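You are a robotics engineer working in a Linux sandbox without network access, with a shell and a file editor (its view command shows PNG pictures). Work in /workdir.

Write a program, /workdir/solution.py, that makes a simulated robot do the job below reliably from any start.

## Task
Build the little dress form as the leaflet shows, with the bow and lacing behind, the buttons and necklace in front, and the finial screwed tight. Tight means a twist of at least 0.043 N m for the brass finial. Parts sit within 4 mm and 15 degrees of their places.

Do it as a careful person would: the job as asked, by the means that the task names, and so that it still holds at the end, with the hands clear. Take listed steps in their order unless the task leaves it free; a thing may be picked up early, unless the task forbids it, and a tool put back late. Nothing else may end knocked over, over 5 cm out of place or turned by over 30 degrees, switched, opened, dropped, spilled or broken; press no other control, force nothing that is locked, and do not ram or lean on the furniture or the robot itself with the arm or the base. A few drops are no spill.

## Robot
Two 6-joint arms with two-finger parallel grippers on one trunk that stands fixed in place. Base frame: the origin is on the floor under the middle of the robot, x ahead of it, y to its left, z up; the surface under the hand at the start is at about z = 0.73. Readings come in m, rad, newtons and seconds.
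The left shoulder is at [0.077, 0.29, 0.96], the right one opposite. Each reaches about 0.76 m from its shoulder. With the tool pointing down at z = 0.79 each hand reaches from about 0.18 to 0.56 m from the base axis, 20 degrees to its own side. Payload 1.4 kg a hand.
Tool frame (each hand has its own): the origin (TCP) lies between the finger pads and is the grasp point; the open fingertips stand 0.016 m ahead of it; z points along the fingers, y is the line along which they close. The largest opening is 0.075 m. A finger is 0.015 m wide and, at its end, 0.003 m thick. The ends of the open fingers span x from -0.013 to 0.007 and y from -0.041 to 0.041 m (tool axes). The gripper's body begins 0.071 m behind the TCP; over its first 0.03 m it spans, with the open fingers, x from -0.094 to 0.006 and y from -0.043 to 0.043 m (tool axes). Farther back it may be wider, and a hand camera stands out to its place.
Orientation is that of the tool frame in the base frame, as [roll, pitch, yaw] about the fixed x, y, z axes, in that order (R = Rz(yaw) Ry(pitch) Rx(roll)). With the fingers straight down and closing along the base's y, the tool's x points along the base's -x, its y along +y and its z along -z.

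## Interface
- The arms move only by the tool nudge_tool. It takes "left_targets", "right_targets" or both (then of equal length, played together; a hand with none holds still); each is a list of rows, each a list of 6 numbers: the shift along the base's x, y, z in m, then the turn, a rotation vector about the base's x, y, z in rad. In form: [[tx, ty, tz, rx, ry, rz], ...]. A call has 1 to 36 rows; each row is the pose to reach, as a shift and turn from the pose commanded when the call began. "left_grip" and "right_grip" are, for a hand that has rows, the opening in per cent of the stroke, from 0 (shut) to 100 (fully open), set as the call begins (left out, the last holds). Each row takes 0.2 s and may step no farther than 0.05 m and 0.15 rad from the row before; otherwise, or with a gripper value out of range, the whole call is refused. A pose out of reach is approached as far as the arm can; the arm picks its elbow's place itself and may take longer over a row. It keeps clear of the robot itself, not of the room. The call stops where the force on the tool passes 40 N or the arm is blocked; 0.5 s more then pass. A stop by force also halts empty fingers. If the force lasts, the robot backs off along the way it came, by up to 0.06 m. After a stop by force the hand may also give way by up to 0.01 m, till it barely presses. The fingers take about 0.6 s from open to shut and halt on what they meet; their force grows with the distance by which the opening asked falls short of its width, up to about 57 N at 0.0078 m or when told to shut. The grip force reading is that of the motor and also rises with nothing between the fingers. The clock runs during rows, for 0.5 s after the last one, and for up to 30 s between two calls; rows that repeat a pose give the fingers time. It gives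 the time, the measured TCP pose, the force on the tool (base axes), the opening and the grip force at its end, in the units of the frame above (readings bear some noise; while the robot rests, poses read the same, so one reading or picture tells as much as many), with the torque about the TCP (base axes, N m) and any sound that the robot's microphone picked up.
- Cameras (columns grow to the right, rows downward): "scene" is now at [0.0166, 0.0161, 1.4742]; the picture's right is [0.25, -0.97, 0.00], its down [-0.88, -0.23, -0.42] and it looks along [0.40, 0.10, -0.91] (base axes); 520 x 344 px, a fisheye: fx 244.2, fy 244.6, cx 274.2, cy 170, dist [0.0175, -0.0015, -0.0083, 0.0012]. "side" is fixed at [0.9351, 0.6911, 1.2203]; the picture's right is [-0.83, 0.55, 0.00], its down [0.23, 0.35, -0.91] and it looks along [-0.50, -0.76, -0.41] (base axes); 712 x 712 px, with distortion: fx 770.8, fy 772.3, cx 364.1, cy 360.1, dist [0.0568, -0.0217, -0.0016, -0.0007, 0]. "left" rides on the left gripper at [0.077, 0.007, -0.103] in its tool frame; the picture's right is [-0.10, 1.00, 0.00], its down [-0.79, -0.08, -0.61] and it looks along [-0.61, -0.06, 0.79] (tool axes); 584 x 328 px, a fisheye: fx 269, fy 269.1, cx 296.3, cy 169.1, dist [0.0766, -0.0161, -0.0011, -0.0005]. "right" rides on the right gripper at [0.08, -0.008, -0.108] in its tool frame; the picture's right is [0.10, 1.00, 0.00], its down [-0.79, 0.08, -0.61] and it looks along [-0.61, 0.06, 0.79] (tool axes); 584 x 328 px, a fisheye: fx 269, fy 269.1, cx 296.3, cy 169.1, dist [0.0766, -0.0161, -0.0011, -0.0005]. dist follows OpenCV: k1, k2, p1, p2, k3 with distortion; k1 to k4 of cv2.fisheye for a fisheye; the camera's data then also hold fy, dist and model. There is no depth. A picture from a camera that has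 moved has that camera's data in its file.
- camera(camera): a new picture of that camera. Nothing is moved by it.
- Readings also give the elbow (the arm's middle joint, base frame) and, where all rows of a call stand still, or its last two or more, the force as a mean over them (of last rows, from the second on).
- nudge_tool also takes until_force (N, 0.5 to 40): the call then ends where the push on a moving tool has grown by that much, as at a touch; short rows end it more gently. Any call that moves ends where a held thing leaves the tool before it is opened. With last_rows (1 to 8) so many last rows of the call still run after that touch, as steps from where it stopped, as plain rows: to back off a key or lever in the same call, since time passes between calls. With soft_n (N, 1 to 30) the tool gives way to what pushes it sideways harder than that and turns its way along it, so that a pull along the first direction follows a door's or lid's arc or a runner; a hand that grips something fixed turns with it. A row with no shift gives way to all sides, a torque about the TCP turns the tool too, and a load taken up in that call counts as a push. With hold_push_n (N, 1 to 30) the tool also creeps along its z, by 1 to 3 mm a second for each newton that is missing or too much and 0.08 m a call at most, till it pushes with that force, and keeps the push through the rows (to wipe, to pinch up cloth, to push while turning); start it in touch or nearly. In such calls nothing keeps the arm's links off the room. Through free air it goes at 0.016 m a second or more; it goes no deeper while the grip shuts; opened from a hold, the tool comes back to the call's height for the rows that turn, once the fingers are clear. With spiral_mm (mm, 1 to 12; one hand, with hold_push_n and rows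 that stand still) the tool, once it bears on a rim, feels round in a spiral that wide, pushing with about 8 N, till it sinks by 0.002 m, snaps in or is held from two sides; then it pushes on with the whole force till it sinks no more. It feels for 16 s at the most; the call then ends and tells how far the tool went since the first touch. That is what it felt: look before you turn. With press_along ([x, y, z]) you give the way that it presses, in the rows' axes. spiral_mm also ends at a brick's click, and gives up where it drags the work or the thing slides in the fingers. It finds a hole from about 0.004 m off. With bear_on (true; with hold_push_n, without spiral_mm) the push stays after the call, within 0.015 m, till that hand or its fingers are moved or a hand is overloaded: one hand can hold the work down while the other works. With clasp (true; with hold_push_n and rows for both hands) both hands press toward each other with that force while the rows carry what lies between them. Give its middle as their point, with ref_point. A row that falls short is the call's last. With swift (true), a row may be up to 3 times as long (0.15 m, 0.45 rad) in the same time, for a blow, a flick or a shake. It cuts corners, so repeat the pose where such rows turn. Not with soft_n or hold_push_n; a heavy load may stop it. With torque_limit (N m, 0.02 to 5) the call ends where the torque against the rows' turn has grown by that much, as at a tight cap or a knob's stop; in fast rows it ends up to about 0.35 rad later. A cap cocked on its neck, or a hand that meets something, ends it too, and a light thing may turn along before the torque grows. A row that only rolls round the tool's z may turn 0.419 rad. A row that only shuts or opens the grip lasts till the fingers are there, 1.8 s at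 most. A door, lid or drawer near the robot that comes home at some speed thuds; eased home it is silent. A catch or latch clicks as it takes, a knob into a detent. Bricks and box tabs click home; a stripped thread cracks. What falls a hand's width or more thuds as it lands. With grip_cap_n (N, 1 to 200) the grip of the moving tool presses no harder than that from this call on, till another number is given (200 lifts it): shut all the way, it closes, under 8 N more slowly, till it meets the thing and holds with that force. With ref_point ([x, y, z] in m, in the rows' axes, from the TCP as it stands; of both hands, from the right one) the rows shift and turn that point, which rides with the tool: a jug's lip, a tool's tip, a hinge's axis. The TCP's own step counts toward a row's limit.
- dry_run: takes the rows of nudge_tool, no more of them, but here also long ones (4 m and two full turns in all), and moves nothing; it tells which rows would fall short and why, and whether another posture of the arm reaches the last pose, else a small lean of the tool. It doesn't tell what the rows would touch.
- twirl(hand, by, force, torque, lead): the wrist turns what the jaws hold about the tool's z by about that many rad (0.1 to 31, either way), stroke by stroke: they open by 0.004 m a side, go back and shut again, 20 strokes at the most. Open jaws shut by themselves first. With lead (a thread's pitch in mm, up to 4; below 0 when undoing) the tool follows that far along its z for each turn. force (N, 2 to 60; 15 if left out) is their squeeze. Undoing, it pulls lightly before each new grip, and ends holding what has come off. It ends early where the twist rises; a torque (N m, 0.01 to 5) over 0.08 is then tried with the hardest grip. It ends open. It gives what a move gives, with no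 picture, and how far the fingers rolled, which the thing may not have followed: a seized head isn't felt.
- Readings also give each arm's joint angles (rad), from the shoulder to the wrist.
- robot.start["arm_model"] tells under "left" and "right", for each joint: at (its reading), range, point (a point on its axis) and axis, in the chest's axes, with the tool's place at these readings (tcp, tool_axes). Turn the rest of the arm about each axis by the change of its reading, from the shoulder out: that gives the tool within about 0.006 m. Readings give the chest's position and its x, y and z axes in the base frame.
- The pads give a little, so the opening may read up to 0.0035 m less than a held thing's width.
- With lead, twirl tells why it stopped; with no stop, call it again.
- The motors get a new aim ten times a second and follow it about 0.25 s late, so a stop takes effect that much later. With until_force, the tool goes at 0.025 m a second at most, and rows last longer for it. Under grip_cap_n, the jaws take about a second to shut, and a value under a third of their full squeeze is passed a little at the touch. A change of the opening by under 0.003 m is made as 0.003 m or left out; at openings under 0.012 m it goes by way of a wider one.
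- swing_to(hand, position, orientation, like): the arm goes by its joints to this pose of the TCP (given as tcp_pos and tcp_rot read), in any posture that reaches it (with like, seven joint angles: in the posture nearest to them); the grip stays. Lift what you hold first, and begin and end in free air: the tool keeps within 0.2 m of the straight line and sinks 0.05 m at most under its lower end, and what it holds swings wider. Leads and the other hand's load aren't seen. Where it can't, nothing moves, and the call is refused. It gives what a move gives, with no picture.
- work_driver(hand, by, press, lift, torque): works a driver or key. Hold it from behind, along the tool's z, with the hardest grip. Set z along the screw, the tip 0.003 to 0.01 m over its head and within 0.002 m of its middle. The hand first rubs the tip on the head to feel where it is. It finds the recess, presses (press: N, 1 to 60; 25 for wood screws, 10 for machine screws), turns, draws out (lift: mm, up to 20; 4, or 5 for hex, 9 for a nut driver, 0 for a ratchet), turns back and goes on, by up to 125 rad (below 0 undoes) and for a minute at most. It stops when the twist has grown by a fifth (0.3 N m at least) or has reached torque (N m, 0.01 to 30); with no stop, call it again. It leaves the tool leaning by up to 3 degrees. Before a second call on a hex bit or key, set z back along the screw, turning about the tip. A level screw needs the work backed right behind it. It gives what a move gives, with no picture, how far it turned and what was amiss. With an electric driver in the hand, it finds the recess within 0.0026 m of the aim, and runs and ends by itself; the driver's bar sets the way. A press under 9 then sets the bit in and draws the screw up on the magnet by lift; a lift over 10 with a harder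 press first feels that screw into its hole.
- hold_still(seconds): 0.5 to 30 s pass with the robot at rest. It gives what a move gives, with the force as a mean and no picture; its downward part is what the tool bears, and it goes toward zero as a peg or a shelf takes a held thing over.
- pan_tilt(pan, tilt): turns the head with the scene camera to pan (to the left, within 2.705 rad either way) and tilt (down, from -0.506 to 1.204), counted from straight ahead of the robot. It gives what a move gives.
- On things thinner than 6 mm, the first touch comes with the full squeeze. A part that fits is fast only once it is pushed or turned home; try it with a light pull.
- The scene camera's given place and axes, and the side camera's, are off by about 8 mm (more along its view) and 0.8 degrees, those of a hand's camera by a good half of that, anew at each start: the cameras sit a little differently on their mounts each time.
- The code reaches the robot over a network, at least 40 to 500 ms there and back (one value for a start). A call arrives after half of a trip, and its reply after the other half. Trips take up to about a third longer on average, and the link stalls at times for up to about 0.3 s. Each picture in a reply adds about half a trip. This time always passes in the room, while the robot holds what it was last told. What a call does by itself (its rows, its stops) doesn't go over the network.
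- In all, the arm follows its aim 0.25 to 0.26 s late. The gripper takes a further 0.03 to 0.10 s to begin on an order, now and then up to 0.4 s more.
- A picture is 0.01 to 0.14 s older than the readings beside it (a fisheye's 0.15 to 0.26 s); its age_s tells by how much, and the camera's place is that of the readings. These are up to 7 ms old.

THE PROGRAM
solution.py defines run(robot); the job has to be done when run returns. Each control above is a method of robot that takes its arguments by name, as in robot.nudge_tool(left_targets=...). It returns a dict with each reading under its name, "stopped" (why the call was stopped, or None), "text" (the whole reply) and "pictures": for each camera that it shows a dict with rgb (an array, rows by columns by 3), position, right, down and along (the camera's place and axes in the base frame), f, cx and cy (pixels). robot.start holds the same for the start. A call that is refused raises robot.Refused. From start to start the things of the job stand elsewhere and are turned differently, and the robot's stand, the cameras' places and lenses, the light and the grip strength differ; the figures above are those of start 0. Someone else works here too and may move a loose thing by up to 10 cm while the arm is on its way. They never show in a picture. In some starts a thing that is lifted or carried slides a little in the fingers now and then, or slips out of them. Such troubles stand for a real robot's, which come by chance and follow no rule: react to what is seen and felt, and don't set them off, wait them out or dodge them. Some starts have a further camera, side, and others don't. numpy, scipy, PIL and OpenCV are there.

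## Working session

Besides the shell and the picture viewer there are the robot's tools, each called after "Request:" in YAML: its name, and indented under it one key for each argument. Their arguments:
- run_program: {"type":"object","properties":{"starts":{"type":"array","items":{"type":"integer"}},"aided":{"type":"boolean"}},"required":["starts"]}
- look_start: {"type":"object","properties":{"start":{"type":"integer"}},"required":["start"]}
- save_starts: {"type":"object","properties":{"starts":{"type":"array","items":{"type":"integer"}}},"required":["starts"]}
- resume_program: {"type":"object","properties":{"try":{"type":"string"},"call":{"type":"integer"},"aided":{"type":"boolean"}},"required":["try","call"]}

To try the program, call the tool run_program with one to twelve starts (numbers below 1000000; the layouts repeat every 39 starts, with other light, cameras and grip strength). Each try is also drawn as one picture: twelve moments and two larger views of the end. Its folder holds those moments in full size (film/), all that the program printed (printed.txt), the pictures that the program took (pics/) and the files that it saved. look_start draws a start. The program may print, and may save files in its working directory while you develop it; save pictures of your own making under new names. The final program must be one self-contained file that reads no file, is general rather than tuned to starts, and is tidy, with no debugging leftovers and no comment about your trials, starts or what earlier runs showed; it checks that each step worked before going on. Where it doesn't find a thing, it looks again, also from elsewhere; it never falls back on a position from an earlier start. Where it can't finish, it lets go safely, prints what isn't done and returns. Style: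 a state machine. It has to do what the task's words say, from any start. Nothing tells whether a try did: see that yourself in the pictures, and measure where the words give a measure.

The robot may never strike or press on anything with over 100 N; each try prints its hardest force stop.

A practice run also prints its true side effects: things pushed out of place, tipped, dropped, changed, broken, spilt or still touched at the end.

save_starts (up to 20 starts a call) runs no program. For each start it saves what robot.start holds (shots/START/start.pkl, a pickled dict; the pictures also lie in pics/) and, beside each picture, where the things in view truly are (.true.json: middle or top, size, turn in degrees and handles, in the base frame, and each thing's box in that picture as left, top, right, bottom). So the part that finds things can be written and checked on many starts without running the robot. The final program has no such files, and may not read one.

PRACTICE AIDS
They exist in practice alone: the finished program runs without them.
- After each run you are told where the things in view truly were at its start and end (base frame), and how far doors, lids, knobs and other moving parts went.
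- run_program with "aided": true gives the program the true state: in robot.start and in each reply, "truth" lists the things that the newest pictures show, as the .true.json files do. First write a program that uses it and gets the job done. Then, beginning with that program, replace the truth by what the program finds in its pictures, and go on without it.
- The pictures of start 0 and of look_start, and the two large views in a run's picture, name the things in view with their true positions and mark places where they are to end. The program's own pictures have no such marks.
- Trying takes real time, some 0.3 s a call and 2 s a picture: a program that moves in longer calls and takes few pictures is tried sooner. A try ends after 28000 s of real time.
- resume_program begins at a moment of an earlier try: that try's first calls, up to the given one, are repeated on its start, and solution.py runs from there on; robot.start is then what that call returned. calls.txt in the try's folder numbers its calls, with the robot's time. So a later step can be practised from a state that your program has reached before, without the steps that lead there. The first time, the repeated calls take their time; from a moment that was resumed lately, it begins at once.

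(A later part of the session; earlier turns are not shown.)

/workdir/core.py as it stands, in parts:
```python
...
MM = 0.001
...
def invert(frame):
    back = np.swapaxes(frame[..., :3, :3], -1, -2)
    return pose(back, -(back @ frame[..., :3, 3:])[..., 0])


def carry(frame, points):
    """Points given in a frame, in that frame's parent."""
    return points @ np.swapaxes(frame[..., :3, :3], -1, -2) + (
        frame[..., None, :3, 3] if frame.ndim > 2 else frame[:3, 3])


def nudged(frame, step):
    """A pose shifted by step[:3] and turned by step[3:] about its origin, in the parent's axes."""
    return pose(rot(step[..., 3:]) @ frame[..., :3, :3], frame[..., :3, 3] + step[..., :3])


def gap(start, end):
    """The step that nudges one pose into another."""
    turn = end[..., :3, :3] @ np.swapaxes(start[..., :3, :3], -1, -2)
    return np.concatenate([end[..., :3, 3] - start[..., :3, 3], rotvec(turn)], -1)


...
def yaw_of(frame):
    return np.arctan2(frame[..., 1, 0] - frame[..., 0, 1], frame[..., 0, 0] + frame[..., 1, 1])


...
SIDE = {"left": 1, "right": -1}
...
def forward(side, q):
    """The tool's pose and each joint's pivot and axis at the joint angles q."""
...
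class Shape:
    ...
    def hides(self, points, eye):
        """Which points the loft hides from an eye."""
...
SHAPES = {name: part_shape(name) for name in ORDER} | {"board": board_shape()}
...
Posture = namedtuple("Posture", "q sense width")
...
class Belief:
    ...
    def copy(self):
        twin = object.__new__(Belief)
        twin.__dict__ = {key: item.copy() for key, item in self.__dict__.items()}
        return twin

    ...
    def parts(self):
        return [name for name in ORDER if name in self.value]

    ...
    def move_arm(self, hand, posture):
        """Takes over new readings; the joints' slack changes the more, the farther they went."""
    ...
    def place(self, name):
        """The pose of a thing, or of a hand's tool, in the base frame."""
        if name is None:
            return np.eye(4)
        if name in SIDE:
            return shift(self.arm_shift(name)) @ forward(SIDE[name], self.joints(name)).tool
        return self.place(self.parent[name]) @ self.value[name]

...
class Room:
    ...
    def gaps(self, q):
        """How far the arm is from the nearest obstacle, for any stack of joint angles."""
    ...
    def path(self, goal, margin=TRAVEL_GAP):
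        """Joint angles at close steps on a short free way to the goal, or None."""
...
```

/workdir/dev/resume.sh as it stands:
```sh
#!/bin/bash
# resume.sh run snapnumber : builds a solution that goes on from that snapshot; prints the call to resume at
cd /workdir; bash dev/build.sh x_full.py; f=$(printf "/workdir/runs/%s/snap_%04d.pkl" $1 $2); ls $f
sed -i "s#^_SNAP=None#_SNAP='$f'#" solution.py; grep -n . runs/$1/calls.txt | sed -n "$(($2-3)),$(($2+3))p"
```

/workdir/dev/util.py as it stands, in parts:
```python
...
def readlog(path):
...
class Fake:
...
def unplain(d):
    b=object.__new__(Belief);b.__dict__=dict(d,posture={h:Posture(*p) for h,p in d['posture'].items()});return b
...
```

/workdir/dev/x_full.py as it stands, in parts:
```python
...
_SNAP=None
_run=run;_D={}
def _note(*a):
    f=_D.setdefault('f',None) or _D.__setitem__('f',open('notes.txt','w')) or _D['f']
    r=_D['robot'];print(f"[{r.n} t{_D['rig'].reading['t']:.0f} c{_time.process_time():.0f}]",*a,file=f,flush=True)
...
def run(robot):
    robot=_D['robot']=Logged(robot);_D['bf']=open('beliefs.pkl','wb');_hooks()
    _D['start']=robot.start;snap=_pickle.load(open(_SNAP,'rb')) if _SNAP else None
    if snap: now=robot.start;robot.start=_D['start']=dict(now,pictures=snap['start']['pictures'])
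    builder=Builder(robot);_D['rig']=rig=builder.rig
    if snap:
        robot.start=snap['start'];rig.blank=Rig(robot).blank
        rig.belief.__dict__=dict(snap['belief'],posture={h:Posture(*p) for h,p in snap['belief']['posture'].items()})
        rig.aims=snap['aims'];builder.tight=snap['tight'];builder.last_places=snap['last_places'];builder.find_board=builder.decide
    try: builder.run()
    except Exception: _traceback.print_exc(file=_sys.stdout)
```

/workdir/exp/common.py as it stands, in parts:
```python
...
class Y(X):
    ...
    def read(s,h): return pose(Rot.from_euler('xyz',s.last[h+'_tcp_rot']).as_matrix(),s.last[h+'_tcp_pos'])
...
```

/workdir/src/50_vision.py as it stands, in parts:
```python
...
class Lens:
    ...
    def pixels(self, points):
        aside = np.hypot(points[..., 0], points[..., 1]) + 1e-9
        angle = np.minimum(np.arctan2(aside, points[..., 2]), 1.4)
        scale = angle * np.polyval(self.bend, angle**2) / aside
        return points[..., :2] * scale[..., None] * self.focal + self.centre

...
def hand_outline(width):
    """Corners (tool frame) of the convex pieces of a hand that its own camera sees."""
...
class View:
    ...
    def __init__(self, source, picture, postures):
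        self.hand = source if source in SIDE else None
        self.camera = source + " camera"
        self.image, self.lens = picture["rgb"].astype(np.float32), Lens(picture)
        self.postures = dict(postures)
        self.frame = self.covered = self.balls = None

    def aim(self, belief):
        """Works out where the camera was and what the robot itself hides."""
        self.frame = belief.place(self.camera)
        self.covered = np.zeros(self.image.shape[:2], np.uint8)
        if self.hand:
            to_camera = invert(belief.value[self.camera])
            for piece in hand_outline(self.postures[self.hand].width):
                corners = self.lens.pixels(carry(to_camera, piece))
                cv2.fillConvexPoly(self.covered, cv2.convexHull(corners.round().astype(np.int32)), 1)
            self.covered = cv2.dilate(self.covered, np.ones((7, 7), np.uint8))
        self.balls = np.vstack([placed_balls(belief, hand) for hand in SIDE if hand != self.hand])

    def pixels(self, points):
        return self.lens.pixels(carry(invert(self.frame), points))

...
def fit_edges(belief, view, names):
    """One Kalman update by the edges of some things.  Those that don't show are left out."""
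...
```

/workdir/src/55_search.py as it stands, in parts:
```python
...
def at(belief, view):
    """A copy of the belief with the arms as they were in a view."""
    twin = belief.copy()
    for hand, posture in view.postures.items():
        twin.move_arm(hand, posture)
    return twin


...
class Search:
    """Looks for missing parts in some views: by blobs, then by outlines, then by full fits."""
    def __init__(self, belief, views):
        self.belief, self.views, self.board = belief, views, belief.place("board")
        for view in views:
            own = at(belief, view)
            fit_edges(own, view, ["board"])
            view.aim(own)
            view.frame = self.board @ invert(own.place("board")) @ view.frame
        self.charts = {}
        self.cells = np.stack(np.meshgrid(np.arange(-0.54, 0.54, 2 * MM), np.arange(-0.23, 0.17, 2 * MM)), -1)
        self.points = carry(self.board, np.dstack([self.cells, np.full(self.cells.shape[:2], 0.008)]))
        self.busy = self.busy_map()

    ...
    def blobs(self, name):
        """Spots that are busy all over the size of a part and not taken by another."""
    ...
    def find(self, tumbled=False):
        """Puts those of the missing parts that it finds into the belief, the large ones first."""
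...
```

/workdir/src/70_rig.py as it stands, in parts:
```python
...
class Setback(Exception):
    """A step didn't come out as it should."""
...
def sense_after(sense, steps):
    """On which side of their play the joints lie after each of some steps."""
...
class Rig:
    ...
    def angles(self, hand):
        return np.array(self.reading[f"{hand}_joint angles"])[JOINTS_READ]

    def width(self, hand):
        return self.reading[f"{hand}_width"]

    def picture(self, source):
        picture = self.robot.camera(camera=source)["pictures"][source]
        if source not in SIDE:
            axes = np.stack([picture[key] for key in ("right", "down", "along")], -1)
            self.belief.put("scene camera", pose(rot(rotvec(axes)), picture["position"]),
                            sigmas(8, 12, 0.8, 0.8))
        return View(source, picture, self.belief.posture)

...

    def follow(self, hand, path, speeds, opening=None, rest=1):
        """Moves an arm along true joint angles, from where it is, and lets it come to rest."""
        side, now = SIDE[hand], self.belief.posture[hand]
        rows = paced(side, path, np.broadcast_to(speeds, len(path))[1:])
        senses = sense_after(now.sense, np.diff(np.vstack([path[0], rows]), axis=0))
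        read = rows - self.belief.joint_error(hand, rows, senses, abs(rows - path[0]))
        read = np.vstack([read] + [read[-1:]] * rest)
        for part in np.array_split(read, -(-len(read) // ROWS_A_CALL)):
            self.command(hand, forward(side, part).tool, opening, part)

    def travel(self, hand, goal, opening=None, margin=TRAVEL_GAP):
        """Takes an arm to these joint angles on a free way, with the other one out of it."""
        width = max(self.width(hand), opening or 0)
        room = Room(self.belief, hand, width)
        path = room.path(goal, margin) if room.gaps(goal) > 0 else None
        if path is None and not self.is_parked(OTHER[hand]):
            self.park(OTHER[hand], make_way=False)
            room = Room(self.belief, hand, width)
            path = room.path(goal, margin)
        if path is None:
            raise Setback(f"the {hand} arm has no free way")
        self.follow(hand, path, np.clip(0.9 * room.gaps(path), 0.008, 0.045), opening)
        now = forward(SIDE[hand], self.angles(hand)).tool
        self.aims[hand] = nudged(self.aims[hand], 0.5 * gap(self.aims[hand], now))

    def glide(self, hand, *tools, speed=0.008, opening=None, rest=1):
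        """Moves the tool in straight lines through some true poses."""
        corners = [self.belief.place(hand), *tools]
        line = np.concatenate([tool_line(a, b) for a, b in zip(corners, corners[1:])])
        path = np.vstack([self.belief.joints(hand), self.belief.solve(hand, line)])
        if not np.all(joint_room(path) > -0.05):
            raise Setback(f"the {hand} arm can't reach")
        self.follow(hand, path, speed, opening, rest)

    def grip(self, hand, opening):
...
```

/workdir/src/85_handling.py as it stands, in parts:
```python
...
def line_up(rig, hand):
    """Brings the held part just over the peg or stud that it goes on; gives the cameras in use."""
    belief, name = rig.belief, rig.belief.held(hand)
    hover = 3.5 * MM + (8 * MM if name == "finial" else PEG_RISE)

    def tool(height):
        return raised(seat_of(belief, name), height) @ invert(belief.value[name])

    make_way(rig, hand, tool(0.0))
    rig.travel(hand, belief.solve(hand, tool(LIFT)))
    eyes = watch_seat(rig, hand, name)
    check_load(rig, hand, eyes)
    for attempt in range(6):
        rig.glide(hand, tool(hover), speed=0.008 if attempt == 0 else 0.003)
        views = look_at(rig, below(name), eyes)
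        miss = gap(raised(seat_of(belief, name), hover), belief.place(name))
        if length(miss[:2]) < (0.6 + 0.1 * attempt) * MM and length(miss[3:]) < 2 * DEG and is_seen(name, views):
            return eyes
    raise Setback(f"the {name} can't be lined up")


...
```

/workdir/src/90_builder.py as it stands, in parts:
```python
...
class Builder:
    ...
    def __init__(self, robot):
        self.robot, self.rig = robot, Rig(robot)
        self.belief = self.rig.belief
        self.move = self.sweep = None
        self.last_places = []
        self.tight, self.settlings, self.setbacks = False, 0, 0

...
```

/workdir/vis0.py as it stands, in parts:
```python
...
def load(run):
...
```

```bash
cd /workdir; export OMP_NUM_THREADS=1 OPENBLAS_NUM_THREADS=1; cat dev/t_find.py dev/both.sh; sed -n 1,132p src/30_shapes.py
```

```text
from util import *
def terr(b,n,T):
    Bt=tpose(T['board']);A=invert(Bt)@tpose(T[n]);X=b.value[n];e=err(A,X)
    per=360 if n in FACED else 90
    if n=='finial':
        c=invert(Bt)@shift(np.array(T[n]['centre']));m=carry(X,.011*UP)
        return f"{length(m[:2]-c[:2,3])*1000:.1f}mm lean{lean_of(X)*57.3:.0f}/{T[n]['tilt']:.0f} dy{wrap(np.arctan2(X[1,2],X[0,2])-np.radians(T[n]['yaw']-T['board']['yaw']))*57.3:.0f}"
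    return f"{length(e[:2]):.1f}mm {wrap(np.degrees(yaw_of(X)-yaw_of(A)),per) if n!='neck' else 0:.0f}d"+(f" lean{lean_of(X)*57.3:.0f}/{T[n]['tilt']:.0f}" if T[n]['tilt']>1 or lean_of(X)>.03 else '')
if __name__=='__main__':
  for run in sys.argv[1:] or SURVEYS:
    b,V,T=survey_of(run);t0=time.time();calibrate(b,V);t1=time.time();S=Search(b,V);t2=time.time();log=[]
    S.find();log=S.log
    t3=time.time();print(run,f'{t1-t0:.1f} {t2-t1:.1f} {t3-t2:.1f}')
    found={n:b.value[n] for n in b.parts()}
    for v in V: track(b,v)
    o=[]
    for n in ORDER:
        G=[g for g in log if g.name==n]
        if n not in b.value: o.append(f'{n} MISSING {max([g.score for g in G]+[0]):.2f}');continue
        far=[g.score for g in G if length(g.frame[:2,3]-found[n][:2,3])>.02];flip=[g.score for g in G if length(g.frame[:2,3]-found[n][:2,3])<.02 and length(gap(g.frame,found[n])[3:])>1.6 and n in FACED+('finial',)]
        o.append(f"{n[:3]} {max(g.score for g in G if g.frame is found[n]):.2f}"+(f"/o{max(far):.2f}" if far else '')+(f"/f{max(flip):.2f}" if flip else '')+' '+terr(b,n,T))
    print('    ',' | '.join(o))
#!/bin/bash
# both.sh script run1 run2 ... : two processes
export OMP_NUM_THREADS=1 OPENBLAS_NUM_THREADS=1; s=$1; shift; a=("$@"); n=$(( (${#a[@]}+1)/2 ))
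python $s "${a[@]:0:$n}" > /tmp/o1 2>&1 & python $s "${a[@]:$n}" > /tmp/o2 2>&1; wait; cat /tmp/o1 /tmp/o2
# ---------------------------------------------------------------------------------------
# The shapes of the parts, as far as pictures show their edges.  Sizes are given in mm.
# A part's origin is the middle of its underside; its z points up and its y to the back.
# ---------------------------------------------------------------------------------------

OUTLINE, CREASE, WIRE, RIM = range(4)
Contour = namedtuple("Contour", "points normals spacing kind")


def spread_along(start, end, step):
    count = max(1, int(round(length(end - start) / step)))
    return start + (np.arange(count)[:, None] + 0.5) / count * (end - start), (end - start) / count


class Shape:
    """An elliptic loft, rows of (z, half width, half depth, middle's y), with further edges."""

    def __init__(self, rows=None):
        self.edges = np.zeros((0, 13))
        self.rows = self.skin = None
        if rows is not None:
            self._loft(MM * np.array([r if len(r) == 4 else (r[0], r[1], r[1], 0) for r in rows]))

    def _add(self, points, step, one, other, kind=OUTLINE):
        """Edge samples, each with its length along the edge and the normals on either side."""
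        columns = np.broadcast_arrays(points, step, one, other)
        block = np.concatenate(columns, -1).reshape(-1, 12)
        self.edges = np.vstack([self.edges, np.c_[block, np.full(len(block), kind)]])

    def _loft(self, rows):
        self.rows, self.body_height = rows, rows[-1, 0]
        count = 4 * int(6 + rows[:, 1].max() / (2.5 * MM))
        angle = np.arange(count)[:, None] * 2 * np.pi / count
        circle, onward = np.c_[np.cos(angle), np.sin(angle)], np.c_[-np.sin(angle), np.cos(angle)]
        rings = [np.c_[circle * (a, b) + (0, y), np.full(count, z)] for z, a, b, y in rows]
        steps = [np.c_[onward * (a, b), np.zeros(count)] * 2 * np.pi / count for _, a, b, _ in rows]
        bands = [unit(np.cross(steps[i] + steps[i + 1], rings[i + 1] - rings[i]))
                 for i in range(len(rows) - 1)]
        for ring, step, below, above in zip(rings, steps, [-UP] + bands, bands + [UP]):
            self._add(ring, step, below, above)
        skin = []
        for low, high, normal in zip(rings, rings[1:], bands):
            pieces = max(1, int(round(length(high - low).mean() / (1.5 * MM))))
            skin += [np.c_[low + (k + 0.5) / pieces * (high - low), (high - low) / pieces, normal]
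                     for k in range(pieces)]
        self.skin = np.array(skin)

    def with_line(self, corners, outward, facing, kind=OUTLINE, step=2.0):
        """The edge of a thin sheet that faces one way and ends toward outward."""
        corners, facing = MM * np.array(corners, float), np.array(facing, float)
        for start, end in zip(corners, corners[1:]):
            side = 1e-3 * np.array(outward, float)
            self._add(*spread_along(start, end, step * MM), side + facing, side - facing, kind)
        return self

    def with_peg(self, base, half, rise, chamfer):
        """A square peg with a chamfered top."""
        base, half, rise, chamfer = MM * np.array([base, half, rise, chamfer])
        self.rows = np.vstack([self.rows, [(z, half, half, 0) for z in (base + 1e-5, base + rise)]])
        for out in np.array([(1, 0, 0), (0, 1, 0), (-1, 0, 0), (0, -1, 0)], float):
            along, bevel = np.cross(UP, out), unit(out + UP)
            corner, shoulder = half * (out + along), (base + rise - chamfer) * UP
            self._add(*spread_along(corner + base * UP, corner + shoulder, 1.5 * MM), out, along)
            for size, level, one, other in ((half, shoulder, out, bevel),
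                                            (half - chamfer, (base + rise) * UP, bevel, UP)):
                ends = size * (out - along) + level, size * (out + along) + level
                self._add(*spread_along(*ends, 1.5 * MM), one, other)
        return self

    def with_cage(self, low, high, tape):
        """Two wire rings (radius, z), four spokes, and eight tapes (two radii, two z, width)."""
        angle = np.arange(128)[:, None] * np.pi / 64
        out = np.c_[np.cos(angle), np.sin(angle), 0 * angle]
        along = np.cross(UP, out)
        clear = abs(wrap(angle[:, 0], np.pi / 4)) > 0.07
        for radius, z in MM * np.array([low, high]):
            self._add((radius * out + z * UP)[clear], (along * radius * np.pi / 64)[clear],
                      UP, -UP, WIRE)
        for i in range(0, 128, 16):
            if i % 32 == 0:
                ends = np.outer([14, high[0] - 4], out[i]) + low[1] * UP
                self.with_line(ends, along[i], UP, WIRE, 3.0)
            ends = np.outer(tape[:2], out[i]) + np.outer(tape[2:4], UP)
            half = tape[4] / 2 * along[i]
            self.with_line(ends + half, along[i], out[i], step=3.5)
            self.with_line(ends - half, -along[i], out[i], step=3.5)
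            self.with_line([ends[1] - half, ends[1] + half], UP, out[i], step=5.0)
        return self

    def contour(self, eye):
        """The edges that face an eye: points, normals across the view, lengths and kinds."""
        points, step, one, other = (self.edges[:, i:i + 3] for i in (0, 3, 6, 9))
        kind, view = self.edges[:, 12].astype(int), unit(eye - points)
        first, second = dot(one, view), dot(other, view)
        crease = (np.minimum(first, second) > 0.15) & (dot(one, other) < 0.6)
        shown = (first * second < 0) | crease
        normals = unit(np.cross(step, view))
        normals *= np.sign(dot(normals, one + other) + 1e-12)[:, None]
        found = [a[shown] for a in (points, normals, step, np.where(crease, CREASE, kind))]
        if self.skin is not None:
            facing = dot(self.skin[..., 6:], eye - self.skin[..., :3])
            i, j = np.nonzero(facing * np.roll(facing, -1, 1) < 0)
            k = (j + 1) % facing.shape[1]
            share = (facing[i, j] / (facing[i, j] - facing[i, k]))[:, None]
            limb = self.skin[i, j] * (1 - share) + self.skin[i, k] * share
            more = limb[:, :3], unit(limb[:, 6:]), limb[:, 3:6], np.full(len(i), OUTLINE)
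            found = [np.concatenate(pair) for pair in zip(found, more)]
        across = length(np.cross(found[2], unit(eye - found[0])))
        return Contour(found[0], found[1], across, found[3])

    def holds(self, points, inset=0.0):
        """Which points lie inside the loft."""
        z = points[..., 2]
        a, b, y = (np.interp(z, self.rows[:, 0], self.rows[:, i]) for i in (1, 2, 3))
        a, b = np.maximum(a - inset, 1e-6), np.maximum(b - inset, 1e-6)
        inside = (points[..., 0] / a) ** 2 + ((points[..., 1] - y) / b) ** 2 < 1
        return inside & (z > self.rows[0, 0] + inset) & (z < self.rows[-1, 0] - inset)

    def hides(self, points, eye):
        """Which points the loft hides from an eye."""
        middle = self.rows[-1, 0] / 2 * UP
        size = np.hypot(self.rows[:, 1].max(), middle[2])
        view = unit(eye - points)
        nearest = dot(middle - points, view)
        near = (length(points + nearest[:, None] * view - middle) < size) & (nearest > -size)
        start = np.maximum(nearest[near] - size, 1.5 * MM)[:, None]
        along = start + (nearest[near, None] + size - start) * np.linspace(0, 1, 16)
        near[near] = self.holds(points[near, None] + along[..., None] * view[near, None],
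                                0.3 * MM).any(1)
        return near
```

```bash
cd /workdir; export OMP_NUM_THREADS=1 OPENBLAS_NUM_THREADS=1; python - <<'E'
import re
def sub(f,a,b):
    s=open(f).read();assert s.count(a)==1,(f,a,s.count(a));open(f,'w').write(s.replace(a,b))
sub('src/50_vision.py','''        self.frame = self.covered = self.balls = None

    def aim(self, belief):
        """Works out where the camera was and what the robot itself hides."""
        self.frame = belief.place(self.camera)
        self.covered = np.zeros(self.image.shape[:2], np.uint8)
        if self.hand:
            to_camera = invert(belief.value[self.camera])
            for piece in hand_outline(self.postures[self.hand].width):
                corners = self.lens.pixels(carry(to_camera, piece))
                cv2.fillConvexPoly(self.covered, cv2.convexHull(corners.round().astype(np.int32)), 1)
            self.covered = cv2.dilate(self.covered, np.ones((7, 7), np.uint8))
''','''        self.frame = self.covered = self.balls = None
        self.masks = []

    def aim(self, belief):
        """Works out where the camera was and what the robot itself, or a mask, hides."""
        self.frame = belief.place(self.camera)
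        self.covered = np.zeros(self.image.shape[:2], np.uint8)
        pieces = hand_outline(self.postures[self.hand].width) if self.hand else []
        to_camera = invert(belief.value[self.camera])
        for corners in self.masks + [self.lens.pixels(carry(to_camera, piece)) for piece in pieces]:
            cv2.fillConvexPoly(self.covered, cv2.convexHull(corners.round().astype(np.int32)), 1)
        self.covered = cv2.dilate(self.covered, np.ones((7, 7), np.uint8))
''')
sub('src/55_search.py','''        self.belief, self.views, self.board = belief, views, belief.place("board")
        for view in views:
            own = at(belief, view)
            fit_edges(own, view, ["board"])
            view.aim(own)
''','''        self.belief, self.board = belief, belief.place("board")
        self.views = [copy.copy(view) for view in views]
        for view in self.views:
            own = at(belief, view)
            fit_edges(own, view, ["board"])
            view.aim(own)
            view.masks = [view.pixels(carry(own.place(name), SHAPES[name].edges[:, :3])) for name in own.parts()]
            view.aim(own)
''')
sub('src/70_rig.py','''        self.follow(hand, path, np.clip(0.9 * room.gaps(path), 0.008, 0.045), opening)
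        now = forward(SIDE[hand], self.angles(hand)).tool
        self.aims[hand] = nudged(self.aims[hand], 0.5 * gap(self.aims[hand], now))
''','''        self.follow(hand, path, np.clip(0.9 * room.gaps(path), 0.008, 0.045), opening)
        self.make_up(hand, 0.5)
''')
sub('src/70_rig.py','''    def follow(self, hand, path''','''    def make_up(self, hand, share):
        """Lets the next move make up for a share of what the arm has stayed behind its aim."""
        now = forward(SIDE[hand], self.angles(hand)).tool
        self.aims[hand] = nudged(self.aims[hand], share * gap(self.aims[hand], now))

    def follow(self, hand, path''')
sub('src/70_rig.py','''            raise Setback(f"the {hand} arm can't reach")
''','''            raise Setback(f"the {hand} arm can't reach")
        self.make_up(hand, 0.9 * np.exp(-len(line) / 6))
''')
sub('src/85_handling.py','(0.6 + 0.1 * attempt) * MM','(0.7 + 0.15 * attempt) * MM')
sub('src/90_builder.py','self.move = self.sweep = None','self.move = self.sweep = self.setback = None')
E
bash dev/build.sh; cat > /tmp/a.py <<'E'
import sys; sys.path.insert(0,'/workdir/dev')
from util import *
L=readlog('/workdir/runs/026_start1/log.pkl')
s=pickle.load(open(f'/workdir/runs/026_start1/snap_0247.pkl','rb'));b=unplain(s['belief'])
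f=Fake(L[0][2]);rig=Rig(f);rig.belief=b;V=[]
for name,k,r in L[248:258]:
    if 't' in r:
        rig.reading=r
        for h in SIDE:
            q=rig.angles(h);b.move_arm(h,Posture(q,sense_after(b.posture[h].sense,[q-b.posture[h].q])[-1],rig.width(h)))
    if name=='camera':
        f.start=r;V.append(rig.picture(k['camera']))
S=Search(b,V)
print([carry(S.board,np.r_[x,0])[:2]*1000 for x in S.blobs('bust')])
S.find()
for g in S.log: print(g.name,round(g.score,2),(S.board@g.frame)[:3,3]*1000,yaw_of(S.board@g.frame)*57.3)
E
python /tmp/a.py; sed -i 's/^def run(robot):\n//' dev/x_full.py; python - <<'E'
s=open('/workdir/dev/x_full.py').read()
s=s.replace("    except Exception: _traceback.print_exc(file=_sys.stdout)","    except Exception: _traceback.print_exc(file=_sys.stdout)\n    import resource;_note('END rss',resource.getrusage(resource.RUSAGE_SELF).ru_maxrss//1024,'wall',round(_time.time()-_T0))")
s=s.replace("_run=run;_D={}","_run=run;_D={};_T0=_time.time()")
open('/workdir/dev/x_full.py','w').write(s)
E
bash dev/resume.sh 026_start1 195
```

```text
[array([ 230.13, -247.05]), array([ 365.95, -206.44]), array([228.8 ,  50.95]), array([ 389.91, -198.34]), array([ 344.  , -218.54]), array([ 384.03, -224.36]), array([229.11, -19.05]), array([ 371.83, -180.42]), array([ 252.18, -258.95]), array([ 343.89, -192.54]), array([ 248.05, -228.97]), array([250.85,  39.04]), array([ 230.24, -273.05]), array([251.05,  -6.96]), array([ 362.08, -236.46]), array([241.21, -41.  ]), array([228.68,  76.95]), array([228.91,  24.95])]
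bust 0.4 [ 366.9  -208.66  739.14] 15.666616196748906
bust 0.4 [ 366.9  -208.66  739.14] 15.666616196748906
bust 0.4 [ 366.9  -208.66  739.14] 15.666616196749692
bust 0.73 [ 369.69 -211.17  739.07] -145.92103539992723
bust 0.73 [ 369.69 -211.17  739.07] -145.92103539992723
bust 0.73 [ 369.69 -211.17  739.07] -145.92103539992706
/workdir/runs/026_start1/snap_0195.pkl
192:192 334.7 s nudge_tool
193:193 336.8 s nudge_tool
194:194 337.1 s camera
195:195 337.6 s camera
196:196 343.2 s nudge_tool
197:197 343.4 s camera
198:198 345.6 s nudge_tool
```

Request:
resume_program:
  try: "026_start1"
  call: 193
  aided: true

```text
start 1: the program ran to its end; ended at 2642 s after 1102 calls; force stops 0; side effects: none; picture: runs/027_start1/film.png
truly, at the start (base frame, m): cast foot middle [0.42, -0.05, 0.752], turned -90.0 degrees; turned column middle [0.337, -0.096, 0.759], turned -5.0 degrees; large skirt hoop middle [0.49, 0.145, 0.755], turned -75.0 degrees; middle skirt hoop middle [0.54, -0.28, 0.755], turned 168.0 degrees; small skirt hoop middle [0.355, 0.1, 0.755], turned -60.0 degrees; hip block middle [0.347, -0.161, 0.758], turned 135.0 degrees; corset block middle [0.532, -0.004, 0.76], turned -115.0 degrees; bust block middle [0.36, 0.275, 0.761], turned 175.0 degrees; neck piece middle [0.538, -0.153, 0.752], turned 31.0 degrees; brass finial middle [0.265, 0.0, 0.739], turned -34.0 degrees; teal project board middle [0.45, -0.05, 0.734], turned -90.0 degrees; dress form leaflet middle [0.72, -0.05, 0.863], turned -90.0 degrees
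truly, at the end (base frame, m): cast foot middle [0.42, -0.05, 0.752], turned -90.0 degrees; turned column middle [0.42, -0.05, 0.775], turned -91.0 degrees; large skirt hoop middle [0.42, -0.051, 0.801], turned 180.0 degrees; middle skirt hoop middle [0.419, -0.051, 0.823], turned -177.0 degrees; small skirt hoop middle [0.419, -0.051, 0.845], turned -86.0 degrees; hip block middle [0.424, -0.051, 0.87], turned -86.0 degrees; corset block middle [0.417, -0.051, 0.9], turned -88.0 degrees; bust block middle [0.416, -0.052, 0.933], turned -87.0 degrees; neck piece middle [0.42, -0.051, 0.958], turned -179.0 degrees; brass finial middle [0.42, -0.051, 0.973], turned 123.0 degrees
Setback: the neck doesn't go on.
Setback: the finial isn't where it was expected.
Setback: the finial isn't where it was expected.
Setback: the finial isn't where it was expected.
Setback: the finial isn't where it was expected.
Not done: the finial isn't fitted.
```

```bash
cd /workdir; grep -v "look\|travel" runs/027_start1/notes.txt | cut -c1-200 | head -90; tail -1 runs/027_start1/notes.txt
```

```text
[0 t337 c1] STATE decide 
[0 t337 c1] STATE fetch bust left ease 0.53 tilt 35 skew 0 seat
[3 t344 c1] glide l miss [ 0.1 -0.2  0.3] [-0.2  0.1  0.2]
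[5 t346 c1] glide l miss [ 0.4 -0.2 -0.1] [-0.2 -0.1  0.1]
[7 t348 c1] grip l 0 -> 7.9
[8 t349 c1] glide l miss [-0.4  0.2 -1.2] [-0.   0.2 -0.1]
[9 t349 c1] STATE fit 
[12 t364 c2] watch True
[15 t366 c2] glide l miss [-1.1  0.5 -1.7] [0.4 0.1 0.1]
[18 t369 c2] glide l miss [-0.2  0.2 -1.1] [0.2 0.3 0.1]
[21 t371 c2] glide l miss [-0.1 -0.1  0.2] [0.  0.1 0.1]
[22 t372 c2] glide l miss [-0.4  0.3 -0.2] [0.  0.1 0.1]
[23 t374 c2] grip l 28 -> 28.1
[24 t376 c2] glide l miss [ 1.1 -1.2  1.8] [-0.4 -0.4  0. ]
[26 t376 c3] STATE decide 
[26 t376 c3] STATE fetch neck right ease 0.90 tilt 35 skew 0 seat
[30 t388 c3] glide r miss [-0.1  0.2  0.5] [-0.2  0.2  0.2]
[32 t390 c3] glide r miss [0.4 0.1 0.9] [ 0.1 -0.3 -0. ]
[34 t391 c3] glide r miss [ 0.5  0.4 -0. ] [-0.  -0.2 -0.1]
[36 t393 c3] grip r 0 -> 21.7
[37 t394 c3] glide r miss [ 0.5  0.2 -1.6] [-0.   0.1  0. ]
[38 t394 c3] STATE fit 
[40 t406 c5] watch True
[43 t406 c5] socket 30.00220984178252 0.3047043
[45 t416 c5] watch True
[48 t418 c6] glide r miss [-0.9 -0.3 -0.7] [-0.1 -0.1 -0.2]
[51 t421 c6] glide r miss [1.5 0.8 2.3] [ 0.5 -0.3 -0.1]
[52 t422 c6] glide r miss [7.4 6.2 6.9] [ 1.7 -1.9  0.2]
[52 t422 c6] STATE recover the neck doesn't go on @lower:1997 < fit:2012 < fit:2316 < g:2419
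[53 t424 c6] glide r miss [-0.5 -0.3 -2.2] [-0.2  0.6  0. ]
[53 t424 c6] STATE decide 
[53 t424 c6] STATE put_aside 
[56 t432 c8] glide r miss [-0.  -0.2 -0.5] [0.2 0.1 0.1]
[58 t434 c8] glide r miss [-0.5  0.2  0. ] [0.  0.3 0.1]
[59 t435 c8] grip r 40 -> 39.8
[60 t437 c8] glide r miss [ 0.4 -0.1 -2. ] [0. 0. 0.]
[61 t437 c8] STATE decide 
[61 t437 c8] STATE fetch neck right ease 0.91 tilt 35 skew -15 seat
[64 t443 c8] glide r miss [-0.8 -0.5 -1. ] [ 0.1  0.2 -0.1]
[66 t445 c8] glide r miss [ 0.   0.6 -1.5] [0.  0.3 0. ]
[68 t447 c8] grip r 0 -> 21.3
[69 t448 c8] glide r miss [-0.3  0.1 -2.4] [0.  0.3 0. ]
[70 t448 c9] STATE fit 
[73 t465 c9] watch True
[76 t465 c9] socket 17.501289074373137 0.38938344
[78 t473 c10] watch True
[81 t476 c10] glide r miss [ 0.  -1.1 -0.1] [ 0.  -0.1 -0. ]
[84 t478 c10] glide r miss [-0.7  0.2 -0.6] [0.1 0.1 0.1]
[87 t480 c10] glide r miss [ 0.  -0.4  0.7] [-0.2  0.1 -0. ]
[88 t482 c10] glide r miss [-0.4  0.5  1.1] [-0.2  0.2  0.1]
[89 t483 c10] grip r 40 -> 40.2
[90 t485 c10] glide r miss [1.1 0.2 0.5] [ 0.1 -0.2  0. ]
[92 t485 c11] STATE decide 
[92 t485 c11] STATE fetch finial right ease 0.79 tilt 45 skew -30 seat
[95 t492 c11] glide r miss [ 0.6 -0.4  1. ] [-0.3 -0.2  0.2]
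[97 t494 c11] glide r miss [-0.2 -0.7  0.6] [-0.2 -0.   0.2]
[99 t495 c11] glide r miss [ 0.  0. -0.] [-0.2 -0.3  0.1]
[101 t497 c11] grip r 0 -> 16.6
[102 t499 c11] glide r miss [ 0.1  0.1 -2. ] [ 0.  -0.  -0.1]
[103 t499 c11] STATE fit 
[106 t511 c12] watch True
[109 t514 c12] glide r miss [-0.4  0.2 -0.6] [-0.5  0.3 -0.1]
[112 t516 c12] glide r miss [1.2 1.1 1. ] [ 0.4 -0.3 -0. ]
[113 t523 c13] watch True
[113 t523 c13] STATE screw 
[114 t527 c13] glide r miss [-0.1  0.5  1.4] [-0.4 -0.2  0.4]
[115 t528 c13] grip r 28 -> 27.6
[116 t532 c13] glide r miss [ 0.2 -0.   1.8] [ 0.3 -0.2 -0.2]
[117 t532 c13] twist [-3.9 -3.7 -5.3 -5.4 -5.5 -6.4 -4.8 -5.5] wind 5.1 thread 5.3 [('cas', -90.0), ('lar', 171.0), ('mid', 166.0), ('sma', -110.0), ('bus', -126.0), ('nec', 145.0)]
[119 t534 c13] glide r miss [ 0.7 -0.  -0.1] [-0.  -0.3  0. ]
[121 t536 c13] grip r 0 -> 16.8
[121 t536 c13] STATE screw 
[122 t540 c13] glide r miss [ 1.  -0.   0.9] [-0.2 -0.2  0.2]
[123 t541 c13] grip r 28 -> 27.8
[124 t545 c13] glide r miss [ 0.1 -0.2 -0.2] [-0.1 -0.2  0.1]
[125 t545 c14] twist [-4.  -3.8 -5.5 -5.4 -4.5 -7.  -5.1 -5.5] wind 5.1 thread 5.0 [('cas', -90.0), ('lar', 171.0), ('mid', 165.0), ('sma', -110.0), ('bus', -126.0), ('nec', 138.0)]
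[127 t547 c14] grip r 0 -> 16.3
[127 t547 c14] STATE screw 
[128 t551 c14] glide r miss [ 1.4 -0.   0.9] [ 0.1 -0.3  0.6]
[129 t553 c14] grip r 28 -> 28.3
[130 t557 c14] glide r miss [-0.2  0.  -0.2] [ 0.1  0.2 -0.2]
[131 t557 c14] twist [-4.2 -4.  -5.4 -5.3 -3.8 -8.2 -5.4 -5.5] wind 5.1 thread 4.8 [('cas', -90.0), ('lar', 170.0), ('mid', 165.0), ('sma', -110.0), ('bus', -127.0), ('nec', 138.0)]
[133 t559 c14] grip r 0 -> 16.2
[133 t559 c14] STATE screw 
[134 t563 c14] glide r miss [ 1.1 -0.2  0.5] [-0.2 -0.4  0.5]
[135 t564 c14] grip r 28 -> 28.2
[136 t568 c14] glide r miss [-0.4 -0.1  0.2] [ 0.1 -0.  -0.1]
[137 t568 c14] twist [-4.4 -4.4 -5.2 -5.2 -4.3 -7.5 -5.5 -5.5] wind 5.0 thread 4.6 [('cas', -90.0), ('lar', 170.0), ('mid', 165.0), ('sma', -111.0), ('bus', -127.0), ('nec', 138.0)]
[139 t570 c14] grip r 0 -> 16.3
[139 t570 c14] STATE screw 
[1102 t2642 c369] END rss 338 wall 4877
```

```bash
cd /workdir; grep "twist\|STATE [^s]\|STATE s[^c]" runs/027_start1/notes.txt | sed 's/\[(.cas.*lar.,/ lar/; s/[(),'"'"']//g' | cut -c1-150 | sed -n '16,75p'; grep -c . runs/027_start1/notes.txt
```

```text
[117 t532 c13] twist [-3.9 -3.7 -5.3 -5.4 -5.5 -6.4 -4.8 -5.5] wind 5.1 thread 5.3  lar 171.0 mid 166.0 sma -110.0 bus -126.0 nec 145.0]
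[125 t545 c14] twist [-4.  -3.8 -5.5 -5.4 -4.5 -7.  -5.1 -5.5] wind 5.1 thread 5.0  lar 171.0 mid 165.0 sma -110.0 bus -126.0 nec 138.0]
[131 t557 c14] twist [-4.2 -4.  -5.4 -5.3 -3.8 -8.2 -5.4 -5.5] wind 5.1 thread 4.8  lar 170.0 mid 165.0 sma -110.0 bus -127.0 nec 138.0]
[137 t568 c14] twist [-4.4 -4.4 -5.2 -5.2 -4.3 -7.5 -5.5 -5.5] wind 5.0 thread 4.6  lar 170.0 mid 165.0 sma -111.0 bus -127.0 nec 138.0]
[143 t580 c15] twist [-4.5 -4.4 -5.2 -5.3 -3.6 -7.  -5.2 -5.5] wind 5.1 thread 4.3  lar 170.0 mid 165.0 sma -111.0 bus -127.0 nec 138.0]
[149 t591 c15] twist [-4.6 -4.6 -5.2 -5.2 -2.8 -8.2 -4.9 -5.5] wind 5.1 thread 4.0  lar 170.0 mid 164.0 sma -111.0 bus -127.0 nec 137.0]
[155 t603 c15] twist [-4.7 -4.6 -5.3 -5.3 -3.1 -8.6 -5.3 -5.5] wind 5.2 thread 3.7  lar 170.0 mid 164.0 sma -111.0 bus -127.0 nec 137.0]
[161 t614 c16] twist [-4.8 -4.7 -5.2 -5.4 -4.1 -7.7 -4.9 -5.5] wind 5.2 thread 3.4  lar 169.0 mid 164.0 sma -111.0 bus -128.0 nec 137.0]
[167 t626 c16] twist [-4.9 -4.8 -5.2 -5.4 -3.4 -7.8 -4.6 -5.4] wind 5.2 thread 3.1  lar 169.0 mid 164.0 sma -112.0 bus -128.0 nec 137.0]
[173 t638 c16] twist [-5.  -5.  -5.  -5.6 -2.2 -8.5 -4.8 -5.6] wind 5.2 thread 2.8  lar 169.0 mid 164.0 sma -112.0 bus -128.0 nec 137.0]
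[179 t649 c17] twist [-5.  -4.9 -5.2 -5.5 -3.7 -7.3 -4.5 -5.4] wind 5.3 thread 2.6  lar 169.0 mid 164.0 sma -112.0 bus -128.0 nec 137.0]
[185 t661 c17] twist [-5.2 -5.  -5.1 -5.4 -3.1 -7.7 -4.6 -5.3] wind 5.2 thread 2.2  lar 169.0 mid 163.0 sma -112.0 bus -128.0 nec 138.0]
[195 t676 c18] twist [-5.  -5.  -5.4 -5.4 -5.2 -6.1 -4.4 -5.6] wind 5.3 thread 1.8  lar 169.0 mid 163.0 sma -112.0 bus -128.0 nec 137.0]
[201 t682 c18] twist [-5.3 -4.9 -5.2 -5.4 -3.4 -7.6 -5.1 -5.9] wind 5.3 thread 1.7  lar 169.0 mid 163.0 sma -112.0 bus -128.0 nec 136.0]
[203 t684 c19] twist [-5.1 -5.1 -5.3 -5.5 -1.9 -8.6 -5.3 -5.4] wind 5.3 thread 1.6  lar 169.0 mid 163.0 sma -112.0 bus -129.0 nec 135.0]
[205 t687 c19] twist [-5.4 -4.9 -5.2 -5.6 -3.3 -7.9 -5.1 -5.7] wind 5.3 thread 1.5  lar 169.0 mid 163.0 sma -112.0 bus -129.0 nec 135.0]
[208 t693 c19] twist [-4.5 -5.8 -5.2 -5.4 -4.1 -9.9 -3.9 -5.7] wind 5.3 thread 1.4  lar 169.0 mid 163.0 sma -112.0 bus -128.0 nec 137.0]
[214 t699 c20] twist [-5.2 -5.1 -5.2 -5.4 -2.9 -7.6 -4.8 -5.6] wind 5.3 thread 1.3  lar 169.0 mid 163.0 sma -112.0 bus -129.0 nec 135.0]
[216 t702 c20] twist [-5.1 -4.9 -5.5 -5.4 -3.2 -8.1 -5.  -5.4] wind 5.4 thread 1.2  lar 169.0 mid 163.0 sma -112.0 bus -129.0 nec 135.0]
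[218 t705 c20] twist [-5.1 -5.2 -5.3 -5.4 -4.5 -8.6 -3.6 -5.5] wind 5.3 thread 1.1  lar 169.0 mid 163.0 sma -112.0 bus -129.0 nec 135.0]
[221 t711 c20] twist [ -4.3  -6.   -5.1  -5.5  -5.1 -11.3  -5.3  -5. ] wind 5.3 thread 1.1  lar 169.0 mid 163.0 sma -112.0 bus -128.0 nec 138.0]
[227 t717 c21] twist [-4.6 -5.7 -5.3 -5.3 -3.7 -8.1 -5.3 -5.8] wind 5.3 thread 1.1  lar 169.0 mid 163.0 sma -112.0 bus -128.0 nec 136.0]
[229 t720 c21] twist [-5.3 -5.1 -5.3 -5.3 -3.1 -8.3 -5.5 -5.6] wind 5.3 thread 1.0  lar 169.0 mid 163.0 sma -112.0 bus -129.0 nec 135.0]
[231 t722 c21] twist [-5.  -5.3 -5.4 -5.4 -2.7 -8.  -4.2 -5.5] wind 5.3 thread 0.9  lar 169.0 mid 163.0 sma -112.0 bus -129.0 nec 135.0]
[234 t728 c22] twist [-0.9 -9.7 -5.2 -5.4 -4.5 -8.5 -3.8 -5.8] wind 5.3 thread 0.9  lar 169.0 mid 163.0 sma -112.0 bus -129.0 nec 137.0]
[240 t734 c22] twist [-4.1 -6.4 -5.2 -5.3 -3.3 -7.6 -5.1 -5.4] wind 5.3 thread 0.8  lar 169.0 mid 163.0 sma -112.0 bus -129.0 nec 135.0]
[242 t736 c22] twist [-5.3 -5.2 -5.2 -5.4 -3.4 -7.4 -4.6 -5.2] wind 5.3 thread 0.7  lar 169.0 mid 163.0 sma -112.0 bus -129.0 nec 135.0]
[244 t739 c23] twist [-5.2 -5.2 -5.1 -5.6 -2.2 -9.  -4.1 -5.4] wind 5.3 thread 0.6  lar 169.0 mid 163.0 sma -112.0 bus -129.0 nec 135.0]
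[247 t745 c23] twist [-4.6 -6.  -5.2 -5.3 -3.8 -7.8 -4.4 -5.5] wind 5.3 thread 0.6  lar 169.0 mid 163.0 sma -112.0 bus -129.0 nec 137.0]
[251 t749 c23] twist [-4.9 -5.6 -5.2 -5.3 -3.3 -7.7 -5.4 -5.6] wind 5.3 thread 0.5  lar 169.0 mid 163.0 sma -112.0 bus -129.0 nec 135.0]
[253 t752 c24] twist [-5.1 -5.4 -5.2 -5.5 -3.  -7.6 -5.  -5.5] wind 5.3 thread 0.4  lar 169.0 mid 163.0 sma -112.0 bus -129.0 nec 135.0]
[255 t754 c24] twist [-5.2 -5.2 -5.4 -5.4 -3.  -7.8 -5.2 -5.1] wind 5.4 thread 0.3  lar 169.0 mid 163.0 sma -112.0 bus -129.0 nec 135.0]
[258 t760 c24] twist [-5.1 -5.5 -5.1 -5.5 -4.2 -8.  -5.1 -5.8] wind 5.3 thread 0.3  lar 169.0 mid 163.0 sma -112.0 bus -129.0 nec 136.0]
[264 t766 c24] twist [-5.2 -5.4 -5.2 -5.6 -3.4 -8.2 -4.7 -5.6] wind 5.4 thread 0.1  lar 168.0 mid 163.0 sma -113.0 bus -130.0 nec 135.0]
[266 t769 c25] twist [-5.3 -5.3 -5.8 -5.6 -3.4 -8.  -5.5 -5.4] wind 5.6 thread 0.0  lar 168.0 mid 163.0 sma -113.0 bus -130.0 nec 134.0]
[268 t771 c25] twist [-5.5 -5.5 -5.6 -5.8 -5.1 -7.5 -4.7 -5.6] wind 5.7 thread 0.0  lar 168.0 mid 162.0 sma -114.0 bus -131.0 nec 133.0]
[271 t777 c25] twist [-7.4 -3.4 -5.3 -5.4 -4.2 -9.3 -3.6 -5.9] wind 5.4 thread 0.0  lar 168.0 mid 163.0 sma -113.0 bus -129.0 nec 137.0]
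[275 t781 c25] twist [-4.  -6.9 -5.2 -5.4 -3.9 -7.  -4.5 -5.2] wind 5.3 thread -0.1  lar 168.0 mid 163.0 sma -113.0 bus -129.0 nec 135.0]
[277 t784 c26] twist [-5.1 -5.6 -5.3 -5.4 -3.2 -7.4 -5.2 -5.3] wind 5.4 thread -0.1  lar 168.0 mid 163.0 sma -113.0 bus -129.0 nec 135.0]
[279 t787 c26] twist [-5.3 -5.5 -5.3 -5.5 -5.3 -6.5 -5.3 -5.5] wind 5.4 thread -0.1  lar 168.0 mid 163.0 sma -113.0 bus -129.0 nec 135.0]
[282 t792 c26] twist [-4.1 -6.9 -5.  -5.6 -3.8 -7.9 -4.7 -5.9] wind 5.3 thread -0.2  lar 168.0 mid 163.0 sma -113.0 bus -129.0 nec 136.0]
[286 t797 c26] twist [-5.  -5.8 -5.2 -5.4 -2.2 -8.  -4.9 -5.6] wind 5.3 thread -0.2  lar 168.0 mid 163.0 sma -113.0 bus -129.0 nec 135.0]
[288 t800 c27] twist [-5.4 -5.3 -5.2 -5.5 -4.2 -5.9 -4.7 -5.4] wind 5.3 thread -0.2  lar 168.0 mid 163.0 sma -113.0 bus -129.0 nec 135.0]
[290 t802 c27] twist [-5.5 -5.2 -5.3 -5.4 -4.7 -6.6 -4.7 -5.3] wind 5.4 thread -0.2  lar 168.0 mid 163.0 sma -113.0 bus -129.0 nec 135.0]
[293 t808 c27] twist [-4.7 -6.  -5.4 -5.4 -5.4 -6.6 -4.7 -5.1] wind 5.4 thread -0.4  lar 168.0 mid 163.0 sma -113.0 bus -129.0 nec 136.0]
[297 t812 c27] twist [-5.6 -5.9 -5.7 -5.9 -3.8 -7.3 -5.7 -5.3] wind 5.8 thread -0.4  lar 168.0 mid 162.0 sma -114.0 bus -132.0 nec 130.0]
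[299 t815 c28] twist [ -7.9  -7.7  -7.8  -6.8  -6.1 -10.6  -5.5  -5.9] wind 7.4 thread -0.4  lar 163.0 mid 156.0 sma -121.0 bus -145.0 nec 115.0]
[301 t818 c28] twist [-12.5 -10.7  -8.4  -9.5  -8.6 -13.9  -4.1  -7.5] wind 9.5 thread -0.4  lar 157.0 mid 148.0 sma -132.0 bus -164.0 nec 92.0]
[305 t824 c28] twist [-6.  -4.6 -5.2 -5.4 -4.6 -7.9 -4.7 -5.5] wind 5.3 thread -0.5  lar 168.0 mid 163.0 sma -112.0 bus -128.0 nec 137.0]
[306 t827 c28] STATE inspect 
[308 t828 c29] twist [-5.5 -5.2 -5.3 -5.3 -2.  -9.3 -3.  -5.8] wind 5.3 thread -0.5  lar 168.0 mid 163.0 sma -112.0 bus -128.0 nec 137.0]
[308 t828 c29] STATE straighten 
[323 t859 c30] twist [-4.9  5.7  3.3 -6.7 -0.2  2.6  3.7 -5.4] wind 1.3 thread -0.5  lar 180.0 mid -177.0 sma -86.0 bus -87.0 nec -179.0]
[323 t859 c30] STATE inspect 
[325 t861 c30] twist [-5.1  6.   3.3 -6.8  8.2 -3.3  1.2 -5.4] wind 1.3 thread -0.5  lar 180.0 mid -177.0 sma -86.0 bus -87.0 nec -179.0]
[325 t861 c30] STATE straighten 
[329 t864 c31] STATE recover the finial isnt where it was expected @look_at:1810 < come:2089 < settle:2185 < straighten:2344 < g:2419
[329 t864 c31] STATE decide 
[329 t864 c31] STATE search 
[339 t888 c33] STATE decide 
1016
```

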